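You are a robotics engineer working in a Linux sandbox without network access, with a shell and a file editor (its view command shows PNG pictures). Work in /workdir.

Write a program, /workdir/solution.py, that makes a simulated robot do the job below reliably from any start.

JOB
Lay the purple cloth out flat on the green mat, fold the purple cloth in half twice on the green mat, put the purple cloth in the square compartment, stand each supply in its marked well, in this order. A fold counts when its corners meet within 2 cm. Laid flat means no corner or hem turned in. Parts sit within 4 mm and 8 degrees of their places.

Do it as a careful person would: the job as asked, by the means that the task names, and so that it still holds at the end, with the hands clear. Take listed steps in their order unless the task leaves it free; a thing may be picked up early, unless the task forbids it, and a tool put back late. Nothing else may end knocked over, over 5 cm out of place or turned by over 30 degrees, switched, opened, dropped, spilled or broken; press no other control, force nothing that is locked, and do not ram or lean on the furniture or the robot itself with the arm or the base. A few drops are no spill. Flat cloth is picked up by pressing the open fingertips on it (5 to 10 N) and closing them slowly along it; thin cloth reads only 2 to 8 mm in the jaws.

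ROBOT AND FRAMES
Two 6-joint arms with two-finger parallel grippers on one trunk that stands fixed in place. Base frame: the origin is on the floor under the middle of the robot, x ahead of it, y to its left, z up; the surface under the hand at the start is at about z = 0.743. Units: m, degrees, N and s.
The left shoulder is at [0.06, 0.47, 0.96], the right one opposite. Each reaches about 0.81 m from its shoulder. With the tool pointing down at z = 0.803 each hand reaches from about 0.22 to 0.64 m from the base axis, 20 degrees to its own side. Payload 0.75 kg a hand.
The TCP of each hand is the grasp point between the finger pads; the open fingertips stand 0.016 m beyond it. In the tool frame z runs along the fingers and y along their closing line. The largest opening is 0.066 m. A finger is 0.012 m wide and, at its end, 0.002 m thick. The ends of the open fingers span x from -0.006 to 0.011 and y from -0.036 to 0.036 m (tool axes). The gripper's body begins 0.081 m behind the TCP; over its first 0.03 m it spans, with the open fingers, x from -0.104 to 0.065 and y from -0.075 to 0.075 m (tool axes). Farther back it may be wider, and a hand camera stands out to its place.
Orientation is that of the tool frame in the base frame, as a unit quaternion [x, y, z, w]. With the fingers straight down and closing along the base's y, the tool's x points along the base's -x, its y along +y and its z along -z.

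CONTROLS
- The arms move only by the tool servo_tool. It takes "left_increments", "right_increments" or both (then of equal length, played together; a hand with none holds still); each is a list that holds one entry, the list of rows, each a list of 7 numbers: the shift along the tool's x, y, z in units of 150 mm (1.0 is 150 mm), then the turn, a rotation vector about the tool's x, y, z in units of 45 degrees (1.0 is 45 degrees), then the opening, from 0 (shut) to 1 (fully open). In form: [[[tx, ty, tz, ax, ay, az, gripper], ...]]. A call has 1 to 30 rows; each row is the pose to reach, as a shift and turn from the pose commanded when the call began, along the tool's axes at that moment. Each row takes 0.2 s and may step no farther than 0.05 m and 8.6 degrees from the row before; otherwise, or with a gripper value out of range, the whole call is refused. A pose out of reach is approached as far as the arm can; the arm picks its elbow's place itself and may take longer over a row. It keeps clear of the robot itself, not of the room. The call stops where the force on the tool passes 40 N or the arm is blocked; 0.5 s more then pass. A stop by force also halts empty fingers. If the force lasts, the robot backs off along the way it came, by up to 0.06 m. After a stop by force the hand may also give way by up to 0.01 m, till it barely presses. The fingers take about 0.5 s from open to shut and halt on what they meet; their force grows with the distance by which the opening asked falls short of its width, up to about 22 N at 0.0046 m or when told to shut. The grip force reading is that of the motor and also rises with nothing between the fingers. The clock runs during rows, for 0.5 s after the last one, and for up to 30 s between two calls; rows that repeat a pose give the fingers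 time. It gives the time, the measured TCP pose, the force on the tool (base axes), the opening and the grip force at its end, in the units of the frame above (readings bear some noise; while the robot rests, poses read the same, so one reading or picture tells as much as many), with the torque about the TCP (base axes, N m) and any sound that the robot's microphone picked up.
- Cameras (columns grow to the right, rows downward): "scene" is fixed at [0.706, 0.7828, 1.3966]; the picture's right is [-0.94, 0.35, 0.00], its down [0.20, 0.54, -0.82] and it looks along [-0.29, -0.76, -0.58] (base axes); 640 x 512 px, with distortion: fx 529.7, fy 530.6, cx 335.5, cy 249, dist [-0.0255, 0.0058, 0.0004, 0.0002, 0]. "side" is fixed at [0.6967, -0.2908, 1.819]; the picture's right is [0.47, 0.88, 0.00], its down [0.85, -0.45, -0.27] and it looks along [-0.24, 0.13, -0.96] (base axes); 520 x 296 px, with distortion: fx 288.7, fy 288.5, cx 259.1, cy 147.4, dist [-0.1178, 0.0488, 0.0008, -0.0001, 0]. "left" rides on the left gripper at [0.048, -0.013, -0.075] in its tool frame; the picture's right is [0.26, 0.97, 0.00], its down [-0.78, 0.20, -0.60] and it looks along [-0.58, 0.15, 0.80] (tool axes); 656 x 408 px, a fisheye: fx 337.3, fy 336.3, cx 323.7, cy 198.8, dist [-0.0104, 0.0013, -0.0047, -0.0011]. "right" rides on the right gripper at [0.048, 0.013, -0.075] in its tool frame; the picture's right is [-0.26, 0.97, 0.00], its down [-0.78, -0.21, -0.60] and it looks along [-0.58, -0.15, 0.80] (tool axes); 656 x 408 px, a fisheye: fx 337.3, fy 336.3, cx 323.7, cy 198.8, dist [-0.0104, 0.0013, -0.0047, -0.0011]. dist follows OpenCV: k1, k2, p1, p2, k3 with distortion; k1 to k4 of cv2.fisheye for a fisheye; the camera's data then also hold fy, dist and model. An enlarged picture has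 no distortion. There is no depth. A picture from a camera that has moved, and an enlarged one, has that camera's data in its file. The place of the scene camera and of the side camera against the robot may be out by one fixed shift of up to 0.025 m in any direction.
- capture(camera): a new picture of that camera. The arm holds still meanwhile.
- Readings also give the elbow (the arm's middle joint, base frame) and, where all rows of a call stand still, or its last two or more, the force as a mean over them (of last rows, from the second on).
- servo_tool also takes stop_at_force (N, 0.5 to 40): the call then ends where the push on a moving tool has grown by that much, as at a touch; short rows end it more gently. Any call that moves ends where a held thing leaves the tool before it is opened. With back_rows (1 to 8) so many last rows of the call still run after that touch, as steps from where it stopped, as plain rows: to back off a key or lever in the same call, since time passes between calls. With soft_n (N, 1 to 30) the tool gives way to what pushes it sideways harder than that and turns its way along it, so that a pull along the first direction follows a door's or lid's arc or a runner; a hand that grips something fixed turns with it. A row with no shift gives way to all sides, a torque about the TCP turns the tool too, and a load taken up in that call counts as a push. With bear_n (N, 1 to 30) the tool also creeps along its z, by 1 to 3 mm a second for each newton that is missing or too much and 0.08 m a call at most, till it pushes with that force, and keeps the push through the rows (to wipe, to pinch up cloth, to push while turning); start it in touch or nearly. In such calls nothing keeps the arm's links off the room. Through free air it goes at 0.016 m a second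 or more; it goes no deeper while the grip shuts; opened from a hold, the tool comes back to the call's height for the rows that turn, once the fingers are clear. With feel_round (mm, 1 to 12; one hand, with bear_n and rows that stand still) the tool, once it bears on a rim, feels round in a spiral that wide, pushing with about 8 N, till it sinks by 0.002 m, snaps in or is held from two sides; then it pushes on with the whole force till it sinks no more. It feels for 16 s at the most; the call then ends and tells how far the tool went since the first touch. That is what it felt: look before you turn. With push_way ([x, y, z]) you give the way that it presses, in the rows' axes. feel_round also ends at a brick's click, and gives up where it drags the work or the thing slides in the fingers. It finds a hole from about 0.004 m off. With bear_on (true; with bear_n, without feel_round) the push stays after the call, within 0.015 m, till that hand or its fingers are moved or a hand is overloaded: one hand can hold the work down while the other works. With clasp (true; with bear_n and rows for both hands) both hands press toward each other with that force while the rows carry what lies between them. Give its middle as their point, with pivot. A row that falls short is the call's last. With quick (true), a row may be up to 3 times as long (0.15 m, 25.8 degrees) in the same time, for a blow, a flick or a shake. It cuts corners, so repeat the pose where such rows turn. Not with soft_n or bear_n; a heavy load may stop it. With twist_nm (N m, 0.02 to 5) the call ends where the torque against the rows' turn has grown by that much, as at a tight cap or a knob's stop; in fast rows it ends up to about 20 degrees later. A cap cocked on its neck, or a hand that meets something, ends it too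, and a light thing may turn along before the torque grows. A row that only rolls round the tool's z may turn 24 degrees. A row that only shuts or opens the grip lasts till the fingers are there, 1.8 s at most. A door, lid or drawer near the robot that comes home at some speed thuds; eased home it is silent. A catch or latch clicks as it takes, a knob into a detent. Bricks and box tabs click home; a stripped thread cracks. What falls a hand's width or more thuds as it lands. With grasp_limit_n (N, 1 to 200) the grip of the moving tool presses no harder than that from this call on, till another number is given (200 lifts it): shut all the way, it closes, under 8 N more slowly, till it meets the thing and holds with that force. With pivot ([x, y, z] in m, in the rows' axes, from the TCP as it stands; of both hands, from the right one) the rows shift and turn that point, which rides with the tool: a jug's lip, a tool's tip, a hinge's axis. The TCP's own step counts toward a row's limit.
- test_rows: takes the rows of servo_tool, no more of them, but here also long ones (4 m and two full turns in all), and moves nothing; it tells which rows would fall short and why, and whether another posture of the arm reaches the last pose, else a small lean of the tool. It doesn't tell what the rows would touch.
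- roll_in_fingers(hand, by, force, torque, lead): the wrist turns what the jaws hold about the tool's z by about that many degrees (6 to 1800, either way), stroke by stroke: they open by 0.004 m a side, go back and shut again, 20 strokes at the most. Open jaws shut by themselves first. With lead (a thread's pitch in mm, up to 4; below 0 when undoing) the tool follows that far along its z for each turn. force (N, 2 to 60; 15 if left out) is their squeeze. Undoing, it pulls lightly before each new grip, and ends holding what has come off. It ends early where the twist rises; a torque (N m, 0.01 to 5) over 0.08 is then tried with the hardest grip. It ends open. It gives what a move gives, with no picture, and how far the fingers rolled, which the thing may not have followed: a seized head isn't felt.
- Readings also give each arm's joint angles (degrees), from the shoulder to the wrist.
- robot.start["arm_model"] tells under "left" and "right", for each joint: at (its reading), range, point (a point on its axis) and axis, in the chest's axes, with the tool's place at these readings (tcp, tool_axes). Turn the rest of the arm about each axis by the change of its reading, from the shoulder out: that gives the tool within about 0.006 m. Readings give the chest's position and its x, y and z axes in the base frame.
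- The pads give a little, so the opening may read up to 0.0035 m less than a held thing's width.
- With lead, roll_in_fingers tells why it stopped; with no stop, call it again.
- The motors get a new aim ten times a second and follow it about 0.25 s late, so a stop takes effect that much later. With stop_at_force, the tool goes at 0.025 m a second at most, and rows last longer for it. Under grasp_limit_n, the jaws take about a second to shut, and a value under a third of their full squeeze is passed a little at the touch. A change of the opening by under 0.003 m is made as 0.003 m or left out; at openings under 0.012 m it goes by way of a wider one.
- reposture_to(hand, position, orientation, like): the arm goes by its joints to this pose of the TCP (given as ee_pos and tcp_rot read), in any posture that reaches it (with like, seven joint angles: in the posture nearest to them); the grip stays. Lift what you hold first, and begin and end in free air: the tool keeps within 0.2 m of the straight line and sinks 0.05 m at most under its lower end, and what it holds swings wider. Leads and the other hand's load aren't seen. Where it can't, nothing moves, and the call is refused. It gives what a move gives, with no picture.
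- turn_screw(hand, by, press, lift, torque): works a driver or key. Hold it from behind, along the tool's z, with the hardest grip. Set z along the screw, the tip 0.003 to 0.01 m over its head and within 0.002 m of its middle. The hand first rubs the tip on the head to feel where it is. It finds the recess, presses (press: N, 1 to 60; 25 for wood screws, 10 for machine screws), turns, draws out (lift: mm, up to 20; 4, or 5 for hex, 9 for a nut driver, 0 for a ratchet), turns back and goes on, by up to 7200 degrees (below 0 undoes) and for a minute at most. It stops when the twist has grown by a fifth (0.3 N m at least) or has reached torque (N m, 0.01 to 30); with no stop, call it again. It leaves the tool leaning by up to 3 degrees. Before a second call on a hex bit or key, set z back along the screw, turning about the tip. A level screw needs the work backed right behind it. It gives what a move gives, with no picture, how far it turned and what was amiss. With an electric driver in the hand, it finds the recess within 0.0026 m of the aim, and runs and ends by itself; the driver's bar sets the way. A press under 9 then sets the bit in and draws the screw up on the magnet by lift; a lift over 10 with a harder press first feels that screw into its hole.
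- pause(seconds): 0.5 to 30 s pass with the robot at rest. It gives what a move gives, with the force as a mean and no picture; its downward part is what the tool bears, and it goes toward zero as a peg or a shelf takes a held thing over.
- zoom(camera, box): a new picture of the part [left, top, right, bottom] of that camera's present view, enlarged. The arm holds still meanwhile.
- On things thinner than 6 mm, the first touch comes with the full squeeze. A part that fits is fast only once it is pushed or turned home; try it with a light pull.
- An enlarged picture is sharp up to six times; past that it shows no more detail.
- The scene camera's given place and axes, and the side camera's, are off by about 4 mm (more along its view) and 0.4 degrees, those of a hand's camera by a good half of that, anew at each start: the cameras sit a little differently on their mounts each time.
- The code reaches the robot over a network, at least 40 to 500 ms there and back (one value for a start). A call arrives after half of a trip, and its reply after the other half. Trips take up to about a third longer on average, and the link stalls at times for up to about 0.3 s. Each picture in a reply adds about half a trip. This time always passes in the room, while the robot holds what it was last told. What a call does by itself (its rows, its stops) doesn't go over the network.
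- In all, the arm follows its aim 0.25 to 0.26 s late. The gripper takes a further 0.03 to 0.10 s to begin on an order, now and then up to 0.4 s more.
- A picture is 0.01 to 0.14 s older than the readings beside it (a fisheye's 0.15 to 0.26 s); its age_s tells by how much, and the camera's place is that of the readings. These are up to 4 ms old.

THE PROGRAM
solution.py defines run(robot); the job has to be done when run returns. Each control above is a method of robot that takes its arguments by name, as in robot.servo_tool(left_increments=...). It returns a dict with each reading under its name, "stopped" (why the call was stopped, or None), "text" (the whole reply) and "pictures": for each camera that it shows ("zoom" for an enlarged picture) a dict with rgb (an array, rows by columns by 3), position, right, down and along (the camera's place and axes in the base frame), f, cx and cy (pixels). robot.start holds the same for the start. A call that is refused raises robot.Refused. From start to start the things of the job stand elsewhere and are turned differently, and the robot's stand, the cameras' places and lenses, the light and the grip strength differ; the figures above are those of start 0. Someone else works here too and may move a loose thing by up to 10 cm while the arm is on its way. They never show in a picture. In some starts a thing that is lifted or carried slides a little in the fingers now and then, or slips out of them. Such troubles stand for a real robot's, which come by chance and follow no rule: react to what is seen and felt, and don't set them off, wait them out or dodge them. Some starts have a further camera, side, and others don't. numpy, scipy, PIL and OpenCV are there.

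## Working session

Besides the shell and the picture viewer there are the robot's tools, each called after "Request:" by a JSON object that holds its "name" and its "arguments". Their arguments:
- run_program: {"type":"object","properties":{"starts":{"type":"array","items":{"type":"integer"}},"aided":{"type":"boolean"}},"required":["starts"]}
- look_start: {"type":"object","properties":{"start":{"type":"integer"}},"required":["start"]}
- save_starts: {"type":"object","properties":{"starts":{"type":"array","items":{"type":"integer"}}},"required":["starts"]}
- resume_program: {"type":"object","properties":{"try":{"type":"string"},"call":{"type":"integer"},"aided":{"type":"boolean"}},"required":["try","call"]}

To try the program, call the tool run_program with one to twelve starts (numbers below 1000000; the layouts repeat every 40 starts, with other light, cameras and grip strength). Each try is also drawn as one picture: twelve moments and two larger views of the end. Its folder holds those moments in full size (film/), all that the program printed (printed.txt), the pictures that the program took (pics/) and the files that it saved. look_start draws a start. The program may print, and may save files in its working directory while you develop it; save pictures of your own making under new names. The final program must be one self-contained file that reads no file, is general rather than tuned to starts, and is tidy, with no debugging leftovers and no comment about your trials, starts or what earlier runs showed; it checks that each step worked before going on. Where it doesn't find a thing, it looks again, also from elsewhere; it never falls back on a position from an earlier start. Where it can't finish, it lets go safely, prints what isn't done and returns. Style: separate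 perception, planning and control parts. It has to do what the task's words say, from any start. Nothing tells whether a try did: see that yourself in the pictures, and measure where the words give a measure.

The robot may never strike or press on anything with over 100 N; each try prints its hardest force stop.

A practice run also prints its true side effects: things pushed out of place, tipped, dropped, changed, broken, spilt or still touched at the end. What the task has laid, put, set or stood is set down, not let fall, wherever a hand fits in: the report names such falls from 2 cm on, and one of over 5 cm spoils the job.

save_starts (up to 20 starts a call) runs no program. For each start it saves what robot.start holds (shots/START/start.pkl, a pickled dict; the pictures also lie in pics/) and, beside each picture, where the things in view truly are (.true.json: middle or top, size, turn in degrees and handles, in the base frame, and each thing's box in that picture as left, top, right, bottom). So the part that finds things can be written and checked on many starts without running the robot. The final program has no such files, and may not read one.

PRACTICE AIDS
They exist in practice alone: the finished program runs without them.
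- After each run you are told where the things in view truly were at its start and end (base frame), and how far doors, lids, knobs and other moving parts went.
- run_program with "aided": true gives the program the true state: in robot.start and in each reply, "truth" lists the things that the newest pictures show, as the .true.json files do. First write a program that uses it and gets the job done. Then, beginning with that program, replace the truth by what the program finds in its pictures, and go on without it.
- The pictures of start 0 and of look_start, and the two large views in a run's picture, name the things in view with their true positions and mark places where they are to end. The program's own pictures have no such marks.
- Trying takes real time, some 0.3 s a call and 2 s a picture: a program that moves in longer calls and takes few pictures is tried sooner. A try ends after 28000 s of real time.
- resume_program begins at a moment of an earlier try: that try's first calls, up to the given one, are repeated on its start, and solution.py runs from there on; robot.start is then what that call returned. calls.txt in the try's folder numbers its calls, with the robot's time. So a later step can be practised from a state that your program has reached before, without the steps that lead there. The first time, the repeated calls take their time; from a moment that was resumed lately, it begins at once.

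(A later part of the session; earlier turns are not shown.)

```bash
cd /workdir/dev; cat src/77_cloth_steps*; cat e30.py; cat common.py
```

```text
# ======================================================================================
# Control: the cloth's steps of the job
# ======================================================================================


def lift_heap(rig, shape, bite):
    """Nip the heap beside the mat at a far-reaching tip with the left hand; gives the hold or None."""
    shape = survey(rig, at_height(shape.centre, MAT_Z), 0.22, ["left"], MAT_Z)
    angles = shape.angles(0.02)
    tips = sorted(shape.tips(), key=lambda k: angles[k] / 2000 + 0.3 * shape.outline[k, 1] - length(shape.outline[k] - shape.centre))
    nips = next(filter(None, (single_nip(rig.arms, shape, k, bite, ["left"], TABLE_Z) for k in tips)), None)
    draw(shape, closed(nips or {}), "heap")  #D
    return pick_up(rig, nips, shape)


def lift_anywhere(rig, shape, bench):
    """Pinch the cloth up inside its outline; gives the hold or None."""
    hold = hauling_hold(rig.arms, shape, bench)
    draw(shape, hold, "haul")  #D
    travel(rig, [moved(hold, UP * 0.11), moved(hold, UP * 0.04)], opening=PINCH_OPENING[1], rest=True)
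    pinch(rig, hold, PRESS_FORCE)
    travel(rig, [moved(hold, UP * 0.06)], pace=0.02)
    say("RES hauled", [rig.gap(h) for h in hold])  #D
    if holding(rig, hold):
        return hold
    park(rig)
    return None


def bring_to_mat(rig, bench):
    """Find the cloth and, unless it lies on the mat, fetch it there."""
    for count in range(9):
        shape = survey(rig, bench.mat + [0.05, 0.0, 0.0], np.array([0.30, 0.56]))
        if is_on_mat(shape.centre, bench.mat, -0.03):
            return
        if shape.centre[1] > bench.mat[1] + MAT_HALF[1] and count % 4 < 3:
            hold = lift_heap(rig, shape, NIP_BITE + 0.008 * (count % 4))
        else:
            hold = lift_anywhere(rig, shape, bench)
        for hand in hold or ():
            rig.go({hand: [rig.arms[hand].reaching(at_height(shape.centre + [0.02, -0.05 * SIDE[hand]], MAT_Z + 0.44))]})
            trail(rig, hand, bench.mat)
    raise Setback("the cloth could not be brought onto the mat")


def smooth_out(rig, shape, mat, slack, held_corners):
    """Sweep and drag the open cloth in turn while that promises to get it flat; gives its last silhouette."""
    for count in range(4):
        draw(shape, {}, "smooth%d" % count, [s[0] for s in rough_spots(shape, () if count else held_corners)])  #D
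        if count % 2 or (count and is_flat(shape, slack + 0.001)):
            iron(rig, shape, work_centre(mat))
        else:
            sweep(rig, rough_spots(shape, () if count else held_corners))
        shape = survey(rig, mat)
        say("RES   smoothed", count, mm(shape.faults()), mm(shape.sides()), "open", SPY.truth["purple cloth"]["lies_open"], mm(SPY.truth["purple cloth"]["top_z"] - MAT_Z), mm(ordered()[:, 2] - MAT_Z), "shear", mm(shear_of(shape.quadrangle())), mm(shear_of(ordered()[:, :2])))  #D
        tucked = shape.faults()[0].max() > (0.0135 if count else 0.018) + slack or (count and shape.sides().min() < 0.305)
        if (is_flat(shape, slack + 0.001 * bool(count)) and is_on_mat(shape.quadrangle(), mat)) or tucked:
            break
    for _ in range(2):
        if is_flat(shape, slack + 0.001) and abs(shear_of(shape.quadrangle())) > 0.005:
            square_up(rig, shape)
            shape = survey(rig, mat)
            say("RES   shear", mm(shear_of(shape.quadrangle())), mm(shear_of(ordered()[:, :2])), mm(shape.faults()), mm(shape.sides()))  #D
    return shape


def unfold(rig, shape, bench, last, misses):
    """Pick the cloth up and lay it out anew, in another way after each two misses; gives the move made, or None."""
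    plans = (plan for plan in unfolding_plans(rig.arms, shape, last, NIP_BITE + 0.008 * (misses % 2))
             if all(is_on_mat(nip.tips[:3, 3], bench.mat) for nip in plan[1].values()))
    kind, nips, yaws, aside = next(itertools.islice(plans, misses // 2, None), ("trail", None, None, 0.0))
    draw(shape, closed(nips or {}), kind)  #D
    if nips:
        hold = pick_up(rig, {h: clear_of_border(nip, bench.mat) for h, nip in nips.items()}, shape)
    else:
        hold = lift_anywhere(rig, shape, bench)
    if not hold:
        return None
    move = Move(kind, shape.area, kind == "hem" and shape.area > 0.8 * CLOTH_SIDE ** 2)
    if yaws:
        spread(rig, hold, yaws, bench.mat, aside, move.outward)
    else:
        trail(rig, *hold, bench.mat)
    return move


def lay_flat(rig, bench):
    """Unfold and smooth the cloth on the mat until it is seen to lie flat; gives its silhouette."""
    last, misses, mat = Move("trail", 0.0, False), 0, bench.mat
    bring_to_mat(rig, bench)
    for count in range(24):
        shape, slack = survey(rig, mat), 0.0005 * max(count - 8, 0)
        report("RES %d after %s%s: area %.2f" % (count, last.kind, "+" * int(last.outward), shape.area / CLOTH_SIDE ** 2))  #D
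        try:
            if is_open(shape) and not misses:
                shape = smooth_out(rig, shape, mat, slack, (2, 3) if last.outward else (0, 1))
                if is_flat(shape, slack + 0.001) and is_on_mat(shape.quadrangle(), mat, 0.006):
                    draw(shape, {}, "flat"); note_flat(); checkpoint(rig, "flat")  #D
                    return shape
            move = unfold(rig, shape, bench, last, misses)
            last, misses = (move, 0) if move else (last, misses + 1)
        except Setback as why:
            recover(rig, mat, why)
            misses += 2
    raise Setback("the cloth could not be laid flat")


def fold_in_half(rig, shape, mat, centre, layers):
    """Fold the open cloth across, or the folded one along the table's x, and lay it round `centre`; gives its silhouette."""
    for attempt in range(4):
        hold = crease_ends(rig.arms, np.roll(shape.quadrangle(), 1 - layers, 0), PINCH_INSETS[layers])
        if hold is None:
            break
        say("RES tilts", [round(tilt_of(t[:3, 2])) for t in hold.values()], mm(middle_of(hold)))  #D
        travel(rig, [moved(hold, UP * 0.09), moved(hold, UP * 0.03)], opening=PINCH_OPENING[layers], rest=True)
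        if all(shape.agrees_with(rig.look(h), tips[:3, 3]) for h, tips in hold.items()):
            force = PINCH_FORCE[layers] + 2 * attempt
            pinch(rig, hold, force)
            gathered(rig, hold, force, layers)  #D
            if all(least < rig.gap(h) for h, least in zip(HANDS, PINCHED_GAPS[layers])):
                hang_and_lay(rig, widened(hold, 0.003), centre + [CLOTH_SIDE / 4 - FLAP, 0.0, 0.004 + 0.003 * layers], mat)
                return survey(rig, mat)
            unpinch(rig, hold, force)
            stacked(rig, "unpinched", heading(0.0))  #D
        else:
            park(rig)
        shape = survey(rig, mat)
    raise Setback("the cloth could not be pinched up for folding")


def fold_twice(rig, shape, mat, slack):
    """Fold the flat cloth to a quarter with its last crease facing away from the robot; gives its silhouette."""
    for layers, centre in ((1, strip_centre(rig.arms, mat)), (2, np.array([max(0.35, mat[0] - 0.10), mat[1] - 0.09, MAT_Z]))):
        shape = fold_in_half(rig, shape, mat, centre, layers)
        draw(shape, {}, "F%d" % layers); checkpoint(rig, "F%d" % layers); say("RES fold%d" % layers, mm(shape.sides()), mm(shape.faults())); stacked(rig, "released", heading(0.0)); closeup(rig, at_height(shape.centre, MAT_Z), "Fs", 0.16 / layers)  #D
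        if not is_folded(shape, 2 * layers, slack):
            raise Setback("the corners of a fold do not meet")
    return shape


def line_up(rig, shape, folded, mat, compartment):
    """Slide the folded cloth in front of the compartment, with its last crease facing it; gives its silhouette."""
    goal = np.clip(carry(compartment, [0.0, 0.255, 0.0])[:2], mat[:2] - MAT_HALF + 0.1, mat[:2] + MAT_HALF - 0.1)
    facing = bearing(-compartment[:3, 1])
    for _ in range(6):
        swing = wrap(facing - skew_of(folded.quadrangle()) - shape.turn_since(folded))
        swing += wrap(facing - skew_of(shape.quadrangle()) - swing, 90.0)
        say("RES left over", round(swing), mm(shape.centre - goal[:2]), mm(shape.sides())); draw(shape, {}, "slid")  #D
        if abs(swing) < 4 and (np.abs(shape.centre - goal) < [0.01, 0.025]).all():
            return shape
        slide(rig, shape, goal, np.clip(swing, -110.0, 110.0))
        shape = survey(rig, mat)
    raise Setback("the folded cloth could not be turned to the compartment")


def stow_cloth(rig, folded, bench, slack):
    """Draw the folded cloth into the compartment by its last crease, and see that it lies there folded."""
    shape = folded
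    for _ in range(5):
        bench.case = survey_case(rig, bench.mat)
        compartment = bench.case @ pose(COMPARTMENT)
        shape = line_up(rig, shape, folded, bench.mat, compartment)
        stacked(rig, "slid", heading(-90.0))  #D
        near, far = at_height(shape.quadrangle()[1:3], MAT_Z)
        options = nip_options(rig.arms["right"], (near + far) / 2, np.cross(UP, unit(far - near)), CREASE_BITE, layers=4)
        hold = pick_up(rig, options and {"right": options[0][1]}, shape, 0.0025)
        if hold:
            drag_into(rig, hold, compartment, 0.023)
            shape = survey(rig, compartment[:3, 3], 0.16, ["right"], compartment[2, 3] + 0.004)
            overhang = np.abs(carry(np.linalg.inv(compartment), at_height(shape.outline, MAT_Z))[:, :2]).max() - COMPARTMENT_HALF
            draw(shape, {}, "box"); stacked(rig, "boxed", heading(-90.0)); checkpoint(rig, "box"); closeup(rig, compartment[:3, 3], "boxs", 0.08); say("RES box", mm(overhang), mm(shape.sides()), mm(shape.faults()))  #D
            if overhang > 0.003 or not is_folded(shape, 4, slack + 0.004):
                raise Setback("the cloth does not lie folded in the compartment")
            return
        sweep(rig, [((near + far) / 2 + UP * 0.003, np.cross(UP, unit(far - near)), CREASE_BITE + 0.02)], beyond=-0.008)
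        shape = survey(rig, bench.mat)
    raise Setback("the folded cloth could not be picked up")


def put_cloth_away(rig, bench):
    """Lay the cloth flat, fold it and stow it; whatever goes wrong is mended by starting over."""
    for attempt in range(8):
        slack = 0.002 * max(attempt - 2, 0)
        try:
            folded = fold_twice(rig, lay_flat(rig, bench), bench.mat, slack)
            return stow_cloth(rig, folded, bench, slack)
        except Setback as why:
            recover(rig, bench.mat, why)
    raise Setback("the cloth is not folded and in its compartment")
DEADLINE = 1500
def gathered(rig, hold, tag, layers):
    if layers == 1: return say("RES pinch", layers, tag, [round(rig.gap(h) * 1000, 1) for h in hold])
    keep(rig.look("left"), "pinchleft")
    line = unit(line_of(hold)); cs = (true_corners()[VARIANT["order"]] - middle_of(hold)) @ np.array([np.cross(line, UP), line, UP]).T
    say("RES pinch", layers, tag, mm(PINCH_OPENING[2]), VARIANT["extra"], [round(rig.gap(h) * 1000, 1) for h in hold], mm(cs[:, :2]))
def experiment(robot):
    n = start_number(); PINCH_FORCE[2] = 14.0; PINCH_OPENING[2] = (0.054, 0.058, 0.062)[n % 3]; VARIANT["extra"] = (0.0, 5.0)[n % 2]
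    rig = Rig(robot)
    park(rig); SPY.mat = mat = locate_mat(rig); calibrate_arms(rig, mat); park(rig); checkpoint(rig, "cal"); say("RES cams", rig.fixed)
    bench = Bench(mat, survey_case(rig, mat))
    put_cloth_away(rig, bench)
    stow_supplies(rig, bench); say("RES END", [s.name for s in bench.waiting])
TN = dict(zip(SUPPLIES, ("small glue pot", "blue pin tube", "red ribbon roll", "gold thread bobbin", "small foam ball")))
VARIANT = {}
def true_centre(s): return true(SPY.truth[TN[s]]["centre"]) if TN[s] in SPY.truth else np.zeros(3)
def true_tilt(s): return SPY.truth.get(TN[s], {}).get("tilt")
def true_case():
    t = SPY.truth.get("square compartment", dict(top=[0, 0, 0], yaw=0)); yaw = t["yaw"]; yaw = wrap(yaw, 90.0)
    return pose(at_height(true(t["top"]), RIM_Z), turn(UP * math.radians(yaw))) @ pose([-0.153, 0, 0])
def case_error(case): return mm((case - true_case())[:2, 3]) + [round(bearing(case[:3, 0]) - bearing(true_case()[:3, 0]), 1)]
def seat_error(s): return mm(true_centre(s) - well_of(true_case(), s) - UP * (s.height / 2 - WELL_DEPTH))
def spread_of(cs): return mm(length(cs[:, None] - cs).max())
def nipped(rig, nips): say("RES nipped", [(h[0], round(rig.gap(h) * 1000, 1), mm(n.bite), round(tilt_of(n.tips[:3, 2]))) for h, n in nips.items()])
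def setback(why): say("RES SETBACK", why, [l.split(" in ")[-1] for l in traceback.format_exc().split("\n") if l.startswith("  File")][1:])
def hanging(rig, hold):
    closeup(rig, middle_of({h: rig.tips(h) for h in hold}) - UP * 0.07, "hang", 0.13)
    line = unit(line_of({h: rig.tips(h) for h in hold})); A = np.array([np.cross(line, UP), line, UP]).T
    say("RES hanging", [round(rig.gap(h) * 1000, 1) for h in hold], mm((true_corners()[VARIANT["order"]] - np.mean([rig.place(h) for h in hold], 0)) @ A))
def stacked(rig, tag, way, held=False):
    rig.robot.capture(camera=rig.fixed[-1]); cs = true_corners(); A = np.array([way, np.cross(UP, way), UP]).T
    if spread_of(cs) > 200:
        o = VARIANT["order"]
        say("RES", tag[:8], [mm(np.append(((cs[a] - cs[b]) @ A)[:2], (cs[[a, b], 2] - MAT_Z))) for a, b in ((o[0], o[1]), (o[3], o[2]))])
    else: say("RES", tag[:8], spread_of(cs), mm((cs[VARIANT["order"]] - at_height(cs.mean(0), MAT_Z)) @ A))
    return spread_of(cs)
def ordered():
    cs = true_corners(); d = cs - cs.mean(0)
    return cs[[int((d[:, 0] * sx + d[:, 1] * sy).argmax()) for sx, sy in ((-1, 1), (-1, -1), (1, -1), (1, 1))]]
def note_flat():
    "order: top to bottom of the final stack"
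    cs = true_corners(); d = cs - cs.mean(0); k = lambda sx, sy: int((d[:, 0] * sx + d[:, 1] * sy).argmax())
    VARIANT["order"] = [k(-1, -1), k(1, -1), k(1, 1), k(-1, 1)]
```

```bash
cd /workdir/dev; cat src/50_cloth_plan*; cat src/30_cloth_view*
```

```text
# ======================================================================================
# Planning: holds on the cloth and the ways to lay it
# ======================================================================================
# A hold is a dict from hand to fingertip pose.
#
# In a nip one fingertip presses on the cloth `bite` inside its edge, and the other sweeps up to it along
# `way`: the hem then stands up flat between the jaws. `tips` is the level pose with the tips on the edge.
# A sweep is the reverse: the inner fingertip pins the cloth while the other one strokes it flat up to the edge.
Nip = collections.namedtuple("Nip", "tips way bite layers step")

# A move to unfold the cloth: its kind ("trail" by one tip, "hem" by two corners, or "skew" by a corner and an edge),
# the area that the cloth covered before, and whether it is drawn down away from the robot.
Move = collections.namedtuple("Move", "kind area outward")

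NIP_BITE = 0.027
CREASE_BITE = 0.031
FINGER_STEP = {1: 0.0009, 4: 0.003}
FLAP = 0.016
PINCH_INSETS = {1: (0.017, 0.017), 2: (0.02, 0.015)}
FARTHEST_HANG = 0.72


def work_centre(mat):
    """The place on the mat for the open cloth that both arms reach best."""
    return np.array([np.clip(0.46, mat[0] - 0.022, mat[0] + 0.026), mat[1] + 0.02, MAT_Z])


def is_on_mat(points, mat, margin=0.003):
    return (np.abs(points[..., :2] - mat[:2]) < MAT_HALF + margin).all()


def middle_of(hold):
    return np.mean([tips[:3, 3] for tips in hold.values()], 0)


def line_of(hold):
    """From the right hand's fingertips to the left hand's."""
    return at_height(hold["left"][:3, 3] - hold["right"][:3, 3], 0.0)


def moved(hold, shift):
    return {h: shifted(tips, shift) for h, tips in hold.items()}


def placed(hold, middle, swing):
    """The hold moved to a new middle and turned by so many degrees."""
    move = nudge(np.append(middle - middle_of(hold), UP * math.radians(swing)), middle_of(hold))
    return {h: move @ tips for h, tips in hold.items()}


def widened(hold, extra):
    return {h: shifted(tips, SIDE[h] * unit(line_of(hold)) * extra / 2) for h, tips in hold.items()}


def reachable(arms, hold):
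    """The poses in free air, leaning as the reach, the platform and the other hand demand."""
    poses = {}
    for h, tips in hold.items():
        found = arms[h].within_reach(tips, most=70.0)
        poses[h] = (arms[h].reaching(tips[:3, 3], yaw_and_lean(tips[:3, :3])[0]) if found is None
                    else arms[h].off_platform(found))
    if len(poses) == 2:
        near = min(poses, key=lambda h: poses[h][0, 3])
        for _ in range(12):
            if room_between(arms, poses) < HAND_ROOM:
                poses[near] = swung(poses[near], bearing(-SIDE[near] * line_of(poses)), 2.0)
    return poses


def nip_options(arm, point, inward, bite=NIP_BITE, layers=1, least_tilt=0.0):
    """(cost, nip) for a point on the cloth's edge, the most upright and square to the edge first."""
    options, outward = [], arm.azimuth(point)
    for quarter, skew in itertools.product((90, -90), (0, 10, -10, 20, -20, 32, -32, 46, -46, 65, -65)):
        way, depth = heading(bearing(inward) + skew), bite / math.cos(math.radians(min(abs(skew), 40)))
        farthest = point + way * (depth if way @ heading(outward) > 0 else 0.3 * depth)
        tips = arm.level_pose(farthest if point[0] > 0.35 else point + 0.3 * depth * way, bearing(way) + quarter, least_tilt)
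        if tips is not None:
            cost = (skew / 28) ** 2 + (tilt_of(tips[:3, 2]) / 30) ** 2 + abs(wrap(bearing(way) + quarter - outward)) / 600
            options.append((cost, Nip(pose(point, tips[:3, :3]), way, depth, layers, FINGER_STEP[layers])))
    return sorted(options, key=lambda option: option[0])


def astride(nip, opening, step):
    """The pose with the inner fingertip at the nip's bite and the outer one lower by `step`."""
    roll = turn(np.cross(nip.way, UP) * step / max(opening, 0.01))
    return pose(nip.tips[:3, 3] + nip.way * (nip.bite - opening / 2), roll @ nip.tips[:3, :3])


def clear_of_border(nip, mat):
    """The nip with its outer finger kept from catching on the mat's edge."""
    return nip if is_on_mat(nip.tips[:3, 3] - 0.008 * nip.way, mat, -0.006) else nip._replace(step=-0.0003)


def closed(nips):
    """The hold in which the nips end."""
    return {h: shifted(nip.tips, nip.way * nip.bite) for h, nip in nips.items()}


def best_pair(arms, options):
    """The cheapest nips for both hands that keep them clear of each other; or None."""
    for pair in sorted(itertools.product(*options), key=lambda pair: pair[0][0] + pair[1][0]):
        nips = {h: nip for h, (_, nip) in zip(HANDS, pair)}
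        if min(room_between(arms, hold) for hold in (closed(nips), {h: n.tips for h, n in nips.items()})) > HAND_ROOM:
            return nips
    return None


def edge_options(arm, shape, index, distance, bite, z=MAT_Z):
    """Nip options at that distance along the outline from one of its points."""
    inward = across(unit(shape.along(index, distance + 0.014) - shape.along(index, distance - 0.014)))
    return nip_options(arm, at_height(shape.along(index, distance), z), inward, bite)


def single_nip(arms, shape, index, bite, hands=HANDS, z=MAT_Z):
    """The better hand's nip beside a tip of the outline; or None."""
    options = [(cost - 2 * SIDE[h] * shape.outline[index, 1], {h: nip}) for h in hands for sense in (1, -1)
               for cost, nip in edge_options(arms[h], shape, index, sense * bite, bite, z)[:1]]
    return min(options, key=lambda option: option[0])[1] if options else None


def double_nip(arms, shape, spots, bite):
    """Nips at two spots (a tip's index and a distance from it), and each hand's yaw for the taut edge; or None."""
    spots = sorted(spots, key=lambda spot: -shape.along(*spot)[1])
    runs = {h: bearing(shape.along(k, d + 0.02 * np.sign(d)) - shape.along(k, d - 0.014 * np.sign(d)))
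            for h, (k, d) in zip(HANDS, spots)}
    nips = best_pair(arms, [edge_options(arms[h], shape, *spot, bite) for h, spot in zip(HANDS, spots)])
    if nips is None:
        return None
    return nips, {h: -90 * SIDE[h] * np.sign(-nip.tips[:3, 0] @ heading(runs[h])) for h, nip in nips.items()}


def likely_hems(shape):
    """(log odds, first, last) that the outline runs along one hem between two of its tips, the likeliest first."""
    angles, found = shape.angles(0.016), []
    for pair in itertools.combinations(shape.tips(), 2):
        spots = shape.outline[list(pair)]
        chord, normal = length(spots[1] - spots[0]) / CLOTH_SIDE, across(unit(spots[1] - spots[0]))
        bulge, ends = min((np.abs((shape.stretch(*ends) - spots[0]) @ normal).max(), ends)
                          for ends in (pair, pair[::-1]))
        blunt = np.maximum(angles[list(pair)] - 95, 0).sum()
        found.append((24 * abs((shape.centre - spots[0]) @ normal) - 5 * bulge - 0.038 * blunt - 0.7
                      - 4 * max(0.93 - chord, 0) - 28 * max(chord - 1.02, 0.5 - chord, 0), *ends))
    return sorted(found, reverse=True)


def farthest_pair(shape):
    """Indices of the outline's two points farthest apart, the one nearer to the robot first."""
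    apart = length(shape.outline[:, None] - shape.outline)
    return sorted(np.unravel_index(apart.argmax(), apart.shape), key=lambda k: shape.outline[k, 0])


def unfolding_moves(shape, previous, inset):
    """Two-handed holds worth trying on this silhouette after the previous move, the most promising first."""
    share, hems = shape.area / CLOTH_SIDE ** 2, likely_hems(shape)
    if share > 0.65:
        def merit(odds, first, last):
            chord = shape.outline[last] - shape.outline[first]
            was_held = previous.kind == "hem" and unit(chord)[1] * (1 if previous.outward else -1) > 0.8
            return (0.3 * max(odds, 0.0) + 3 - 12 * max(0.98 - length(chord) / CLOTH_SIDE, 0) - was_held
                    - 0.5 * abs(unit(chord)[0]))
        hems = sorted(((merit(*hem), *hem[1:]) for hem in hems if hem[0] > -1.5), reverse=True)
    stuck = previous.kind == "hem" and shape.area < min(previous.area * 1.1, 0.65 * CLOTH_SIDE ** 2)
    moves = [("hem", [(first, inset), (last, -inset)]) for odds, first, last in hems if odds > -0.3 and not stuck]
    near, far = farthest_pair(shape)
    if previous.kind != "skew" and length(shape.outline[near] - shape.outline[far]) > 1.06 * CLOTH_SIDE:
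        moves += [("skew", [(far, -sense * inset), (near, sense * 0.07)]) for sense in (1, -1)]
    if previous.kind == "skew":
        moves += [("hem", [(first, inset), (last, -inset)]) for odds, first, last in hems[:1] if odds > -1.0]
    return moves


def unfolding_plans(arms, shape, previous, bite):
    """(kind, nips, yaws, sideways shift of the hold over the cloth) of the moves within reach, the best first."""
    for kind, spots in unfolding_moves(shape, previous, bite - 0.009):
        found = double_nip(arms, shape, spots, bite)
        if found:
            overhang = abs(max(spots, key=lambda spot: shape.along(*spot)[1])[1])
            yield kind, *found, 0.0 if kind == "hem" else -0.012 - 0.4 * overhang
    for index in farthest_pair(shape):
        nips = single_nip(arms, shape, index, bite)
        if nips:
            yield "trail", nips, None, 0.0


def squared_up(arms, hold, yaws, middle, share):
    """The hold moved to a new middle, and turned by that share toward lying along y with the given yaws."""
    poses = placed(hold, middle, share * wrap(90 - bearing(line_of(hold))))
    for h, tips in hold.items():
        outward = arms[h].azimuth(tips[:3, 3])
        yaw = outward + wrap(yaw_and_lean(tips[:3, :3])[0] - outward)
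        poses[h] = pose(poses[h][:3, 3], tool_axes(yaw + share * (yaws[h] - yaw)))
    return poses


def way_down(last, way, drop, run):
    """Places from which cloth, hanging `drop` long, is drawn over the table along `way` and down to the last one."""
    knee = 0.82 * drop
    return [last + UP * height - way * back
            for back, height in ((run, drop + 0.025), (run - 0.02, drop), (min(knee + 0.02, run - 0.05), knee),
                                 (0.04, 0.035), (0.0, 0.0))]


def way_over_edge(last, drop, mat):
    """Places from which hanging cloth is drawn up over the table's near edge, which strokes its corners straight.

    Where the robot's platform leaves no gap, the cloth is just drawn down on the table away from the robot.
    """
    edge = mat[0] - MAT_HALF[0] - MAT_MARGIN
    if edge < PLATFORM_FRONT + 0.03:
        return way_down(last, heading(0.0), drop, last[0] - PLATFORM_FRONT - 0.035)
    gap = max(edge - 0.05, PLATFORM_FRONT + 0.012)
    course = ((gap + 0.05, drop + 0.03), (gap, drop + 0.02), (gap, drop - 0.03), (edge + 0.1 * drop, drop - 0.05),
              (edge + 0.62 * drop, 0.52 * drop), (last[0] - 0.03, 0.038))
    return [np.array([x, last[1], MAT_Z + height]) for x, height in course] + [last]


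def is_open(shape):
    """Whether the cloth lies so nearly square that smoothing may do the rest."""
    return shape.area > 0.85 * CLOTH_SIDE ** 2 and shape.sides().min() > 0.28 and shape.faults()[0].max() < 0.032


def is_flat(shape, slack=0.0):
    """Whether no corner or hem is turned in. A corner that merely curls up looks short too, but stays pointed."""
    blunt, wavy = shape.faults()
    blunt += 0.3 * np.maximum(shape.tip_widths() - 0.02, 0.0)
    return shape.sides().min() > 0.324 - slack and blunt.max() < 0.0105 + slack and wavy.max() < 0.0065 + slack


def is_folded(shape, layers, slack):
    """Whether the outline is that of so many layers whose corners meet; layers that are askew enlarge it."""
    wanted = CLOTH_SIDE / np.array([2, 2, layers / 2, layers / 2])
    excess = np.sort(shape.sides()) - wanted
    return excess.min() > -0.008 - slack and excess.max() < 0.017 + slack and np.max(shape.faults()) < 0.016 + slack


def rough_spots(shape, held_corners=()):
    """(point, inward, bite) of the sweeps that lay out turned or raised corners and hems."""
    corners, (blunt, wavy), sides = shape.quadrangle(), shape.faults(), shape.sides()
    spots = []
    for k, corner in enumerate(corners):
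        if k in held_corners or blunt[k] > 0.0065 or (not held_corners and min(sides[k - 1], sides[k]) < 0.325):
            spots.append((corner, unit(corners.mean(0) - corner), blunt[k]))
        hem = np.linspace(corner, corners[(k + 1) % 4], 40)[4:-4]
        missing = -shape.depth(hem)
        if missing.max() > 0.005 + 0.003 * bool(held_corners):
            spots.append((hem[missing.argmax()], across(unit(hem[-1] - hem[0])), missing.max()))
    return [(at_height(point, MAT_Z), inward, np.clip(2 * missing + 0.022, 0.045, 0.075)) for point, inward, missing in spots]


def sweep_turns(arms, spots):
    """The nips for sweeping the spots, for both hands at once where they have room."""
    queues = {h: [] for h in HANDS}
    for point, inward, bite in spots:
        options = {h: nip_options(arms[h], point, inward, bite) for h in HANDS}
        able = [h for h in HANDS if options[h]]
        if able:
            hand = min(able, key=lambda h: options[h][0][0] - 2 * SIDE[h] * point[1])
            queues[hand].append(options[hand])
    turns = []
    for pair in itertools.zip_longest(*queues.values()):
        both = all(pair) and best_pair(arms, [options[:4] for options in pair])
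        turns += [both] if both else [{h: options[0][1]} for h, options in zip(HANDS, pair) if options]
    return turns


def crease_ends(arms, corners, insets):
    """The hold just inside the middles of a quadrangle's last and second edge, as upright as can be; or None."""
    ends = {"left": at_height(corners[0] + corners[3], 2 * MAT_Z) / 2, "right": at_height(corners[1] + corners[2], 2 * MAT_Z) / 2}
    line = unit(ends["left"] - ends["right"])
    for tilts in sorted(itertools.product(range(0, 43, 2), range(-10, 43, 2)), key=lambda pair: pair[0] ** 2 + 3 * pair[1] ** 2):
        hold = {h: pose(ends[h] - SIDE[h] * line * inset, tool_axes(bearing(-line), SIDE[h] * tilt))
                for h, inset, tilt in zip(HANDS, insets, tilts)}
        if room_between(arms, hold) > HAND_ROOM and all(arms[h].manages(hold[h]) for h in HANDS):
            return hold
    return None


def strip_centre(arms, mat):
    """The place for the once folded cloth where the hands best reach the middles of its near and far edges."""
    def margin(centre):
        near, far = (pose(centre + [x, 0.0, 0.0], tool_axes(0.0, tilt)) for x, tilt in ((-0.064, 27.0), (0.069, 2.0)))
        return min(arms["left"].slack(arms["left"].wrist(near)), arms["right"].slack(arms["right"].wrist(far)),
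                   arms["left"].room_from_platform(near) - PLATFORM_ROOM)

    return max((mat + [x, y, 0.0] for x in np.arange(-0.10, 0.05, 0.01) for y in np.arange(-0.04, 0.041, 0.01)), key=margin)


def rolled(arms, hold, degrees):
    """The hold with the fingertips swung away from the robot by so much, or by as much more as the reach demands."""
    for angle in np.arange(degrees, 61.0, 2.0):
        poses = {h: swung(tips, 0.0, angle) for h, tips in hold.items()}
        if all(arms[h].slack(arms[h].wrist(tips)) >= -0.002 for h, tips in poses.items()):
            break
    return poses


def sliding_course(arm, start, goal, swing):
    """Poses with level fingertips that go from start to goal and turn by so many degrees, leaning the least."""
    yaw, shares = arm.azimuth((start + goal) / 2) - swing / 2, np.linspace(0, 1, 8 + int(abs(swing) / 5))
    for tilt in range(0, 43, 3):
        course = [pose(start + share * (goal - start), tool_axes(yaw + share * swing, tilt)) for share in shares]
        if all(map(arm.manages, course)):
            return course
    raise Setback("the cloth is out of reach")


def hauling_hold(arms, shape, bench):
    """A hold for pinching the cloth wherever it lies: deep inside its outline and on even ground."""
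    places = shape.grid.xy[::5, ::5].reshape(-1, 2)
    for place in places[np.argsort(-shape.depth(places))[:(shape.depth(places) > 0.02).sum()]]:
        hand, ground = HANDS[int(place[1] < bench.mat[1])], bench.ground(Grid(place, 0.045, 0.005).xy)
        tips = arms[hand].level_pose(at_height(place, ground.max()), arms[hand].azimuth(place)) if np.ptp(ground) < 0.004 else None
        if tips is not None:
            return {hand: tips}
    raise Setback("the cloth is out of reach")


def shear_of(corners):
    """How far the opposite edges of a nearly square quadrangle are shifted against each other."""
    return (length(corners[0] - corners[2]) - length(corners[1] - corners[3])) / math.sqrt(2)


def skew_of(corners):
    """By how many degrees a quadrangle is turned from lying square with the table."""
    return bearing(corners[2] + corners[3] - corners[0] - corners[1] - across(corners[0] + corners[3] - corners[1] - corners[2]))
# ======================================================================================
# Perception: the cloth
# ======================================================================================

CLOTH_SIDE = 0.33
OUTLINE_STEP = 0.002


def cloth_masks(view):
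    """Where a picture shows the cloth, and where a dark part of the robot hides the table."""
    red, blue, bright = view.tints()
    purple = morph((blue > 0.28) & (red > -0.05) & (red < blue + 0.1), cv2.MORPH_OPEN, 1)
    petal = (bright > 95) & (blue > -0.08) & (red > -0.15) & (red < 0.45)
    leaf = (red < 0.02) & (blue < red - 0.25)
    grain = (view.eye[2] - MAT_Z) / view.focal[0]
    cloth = purple | (petal & (ndimage.distance_transform_edt(~purple) * grain < 0.010))
    cloth = morph(cloth | (leaf & morph(cloth, cv2.MORPH_CLOSE, min(0.008 / grain, 20))), cv2.MORPH_CLOSE, 2)
    red, blue, bright = view.tints(1.5)
    dark = ~cloth & (red > -0.15) & (bright < np.where(blue > -0.22, 110, 55))
    return cloth, morph(morph(dark, cv2.MORPH_OPEN, 3), cv2.MORPH_DILATE, 4)


def evenly_spaced(loop, step):
    closed = np.vstack([loop, loop[:1]])
    run = np.append(0.0, np.cumsum(length(np.diff(closed, axis=0))))
    marks = np.arange(0.0, run[-1], step)
    return np.column_stack([np.interp(marks, run, closed[:, k]) for k in (0, 1)])


class Silhouette:
    """The cloth's shape from above, each part taken from the steepest view that shows it."""

    def __init__(self, views, centre, half, z):
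        self.grid = Grid(centre, half, 0.001)
        points = at_height(self.grid.xy, z)
        vote, petals, total = np.zeros((3, *points.shape[:2]))
        for view in views:
            cloth, hidden = cloth_masks(view)
            says = view.from_above(np.where(hidden, 0.0, 2.0 * cloth - 1), points) * unit(view.eye - points)[..., 2] ** 6
            vote, total = vote + says, total + np.abs(says)
            petals += view.from_above(view.rgb[..., 1] > 0.7 * view.rgb[..., 2], points) * says.clip(0.0)
        self.petals = petals / (total + 1e-9)
        loops = outlines(morph(morph(vote > 0, cv2.MORPH_CLOSE, 4), cv2.MORPH_OPEN, 1))
        self.mask = np.zeros(vote.shape, np.uint8)
        cv2.fillPoly(self.mask, [loop.astype(np.int32) for loop in loops[:1]], 1)
        self.area = self.mask.sum() * self.grid.step ** 2
        self.found = self.area > 0.002
        if self.found:
            self.centre = self.grid.xy[self.mask > 0].mean(0)
            loop = ndimage.gaussian_filter1d(self.grid.place(loops[0][::-1]), 1.0, axis=0, mode="wrap")
            self.outline = evenly_spaced(loop, OUTLINE_STEP)
            self.depths = (ndimage.distance_transform_edt(self.mask)
                           - ndimage.distance_transform_edt(1 - self.mask)) * self.grid.step

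    def depth(self, xy):
        """How far inside the outline the points lie."""
        return sample(self.depths, self.grid.cell(np.atleast_2d(xy)))

    def entry(self, xy, inward):
        """Where a line through the point enters the cloth."""
        line = xy + np.arange(-0.04, 0.16, 0.001)[:, None] * inward
        return line[(self.depth(line) > 0).argmax()]

    def along(self, index, distance=0.0):
        """The outline's point at that distance anticlockwise from the given one."""
        return self.outline[(index + int(round(distance / OUTLINE_STEP))) % len(self.outline)]

    def angles(self, scale):
        """The inner angle at each point of the outline, in degrees."""
        every = np.arange(len(self.outline))
        ahead, behind = (self.along(every, d) - self.outline for d in (scale, -scale))
        return np.degrees(np.arctan2((across(ahead) * behind).sum(1), (ahead * behind).sum(1))) % 360

    def tips(self):
        """Indices of the outline's pointed places."""
        angles = (self.angles(0.016) + self.angles(0.036)) / 2
        return np.flatnonzero((angles == ndimage.minimum_filter1d(angles, 21, mode="wrap")) & (angles < 150))

    def stretch(self, first, last):
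        """The outline from one index anticlockwise to another."""
        return self.along(first + np.arange((last - first) % len(self.outline) + 1))

    def quadrangle(self):
        """The corners of four straight edges fitted to the outline: near left, near right, far right, far left."""
        corners = cv2.boxPoints(cv2.minAreaRect((self.outline * 1000).astype(np.float32))).astype(float) / 1000
        for _ in range(2):
            inward = across(unit(np.roll(corners, -1, 0) - corners))
            nearest = ((self.outline[:, None] - corners) * inward).sum(-1).argmin(1)
            if np.bincount(nearest, minlength=4).min() < 8:
                break
            lines = np.array([cv2.fitLine(self.outline[nearest == k] * 1000, cv2.DIST_HUBER, 1.0, 0.01, 0.001)[:, 0]
                              for k in range(4)], float)
            normals = across(lines[:, :2])
            if np.abs((normals * inward).sum(1)).min() < 0.95:
                break
            offsets = (normals * lines[:, 2:]).sum(1) / 1000
            corners = np.array([np.linalg.solve(normals[[k - 1, k]], offsets[[k - 1, k]]) for k in range(4)])
        return np.roll(corners, -int(unit(np.roll(corners, -1, 0) - corners)[:, 1].argmin()), 0)

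    def sides(self):
        corners = self.quadrangle()
        return length(np.roll(corners, -1, 0) - corners)

    def faults(self):
        """For each corner of the quadrangle and each edge after it: how far the outline strays from it."""
        corners = self.quadrangle()
        edges = [np.abs(self.depth(np.linspace(corners[k], corners[(k + 1) % 4], 40)[4:-4])).max() for k in range(4)]
        return length(self.outline[:, None] - corners).min(0), np.array(edges)

    def tip_widths(self):
        """How wide the outline is just behind its farthest point toward each corner of the quadrangle."""
        corners, widths = self.quadrangle(), []
        for outward in unit(corners - corners.mean(0)):
            reach = self.outline @ outward
            widths.append(np.ptp(self.outline[reach > reach.max() - 0.005] @ across(outward)))
        return np.array(widths)

    def turn_since(self, before):
        """By how many degrees the cloth's print has turned since an earlier silhouette."""
        rings = np.arange(0.02, 0.07, 0.003)[:, None, None] * heading(np.arange(0.0, 360.0, 2.0))[:, :2]
        old = np.fft.rfft(sample(blur(before.petals, 2.5), before.grid.cell(before.centre + rings)))
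        middles = Grid(self.centre, 0.008, 0.004).xy.reshape(-1, 1, 1, 2)
        new = np.fft.rfft(sample(blur(self.petals, 2.5), self.grid.cell(middles + rings)))
        old[:, 0] = 0.0
        return wrap(2.0 * np.fft.irfft((new * old.conj()).sum(1)).max(0).argmax())

    def agrees_with(self, view, point, reach=0.07):
        """Whether a hand's picture shows the cloth round the point where this silhouette has it."""
        places = Grid(point, reach, 0.003).xy.reshape(-1, 2)
        pixels = view.project(at_height(places, point[2] + 0.003))
        cloth, hidden = (sample(mask, pixels) > 0.5 for mask in cloth_masks(view))
        depth = self.depth(places)
        telling = view.shows(pixels) & ~hidden & (np.abs(depth) > 0.012)
        return (cloth != (depth > 0))[telling].sum() <= 0.2 * telling.sum()


def edge_offset(view, point, inward, reach=0.03):
    """How far from the point, along `inward`, a hand's picture has the cloth's edge; or None."""
    cloth, hidden = cloth_masks(view)
    steps, found = np.arange(-reach, reach, 0.0005), []
    for aside in np.linspace(-0.006, 0.006, 5):
        pixels = view.project(point + aside * np.cross(inward, UP) + steps[:, None] * inward)
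        first = (sample(cloth, pixels, 0.0) > 0.5).argmax()
        if first > 3 and sample(hidden, pixels[first - 3:first], 1.0).max() < 0.5:
            found.append(steps[first])
    return np.median(found) if found else None
```

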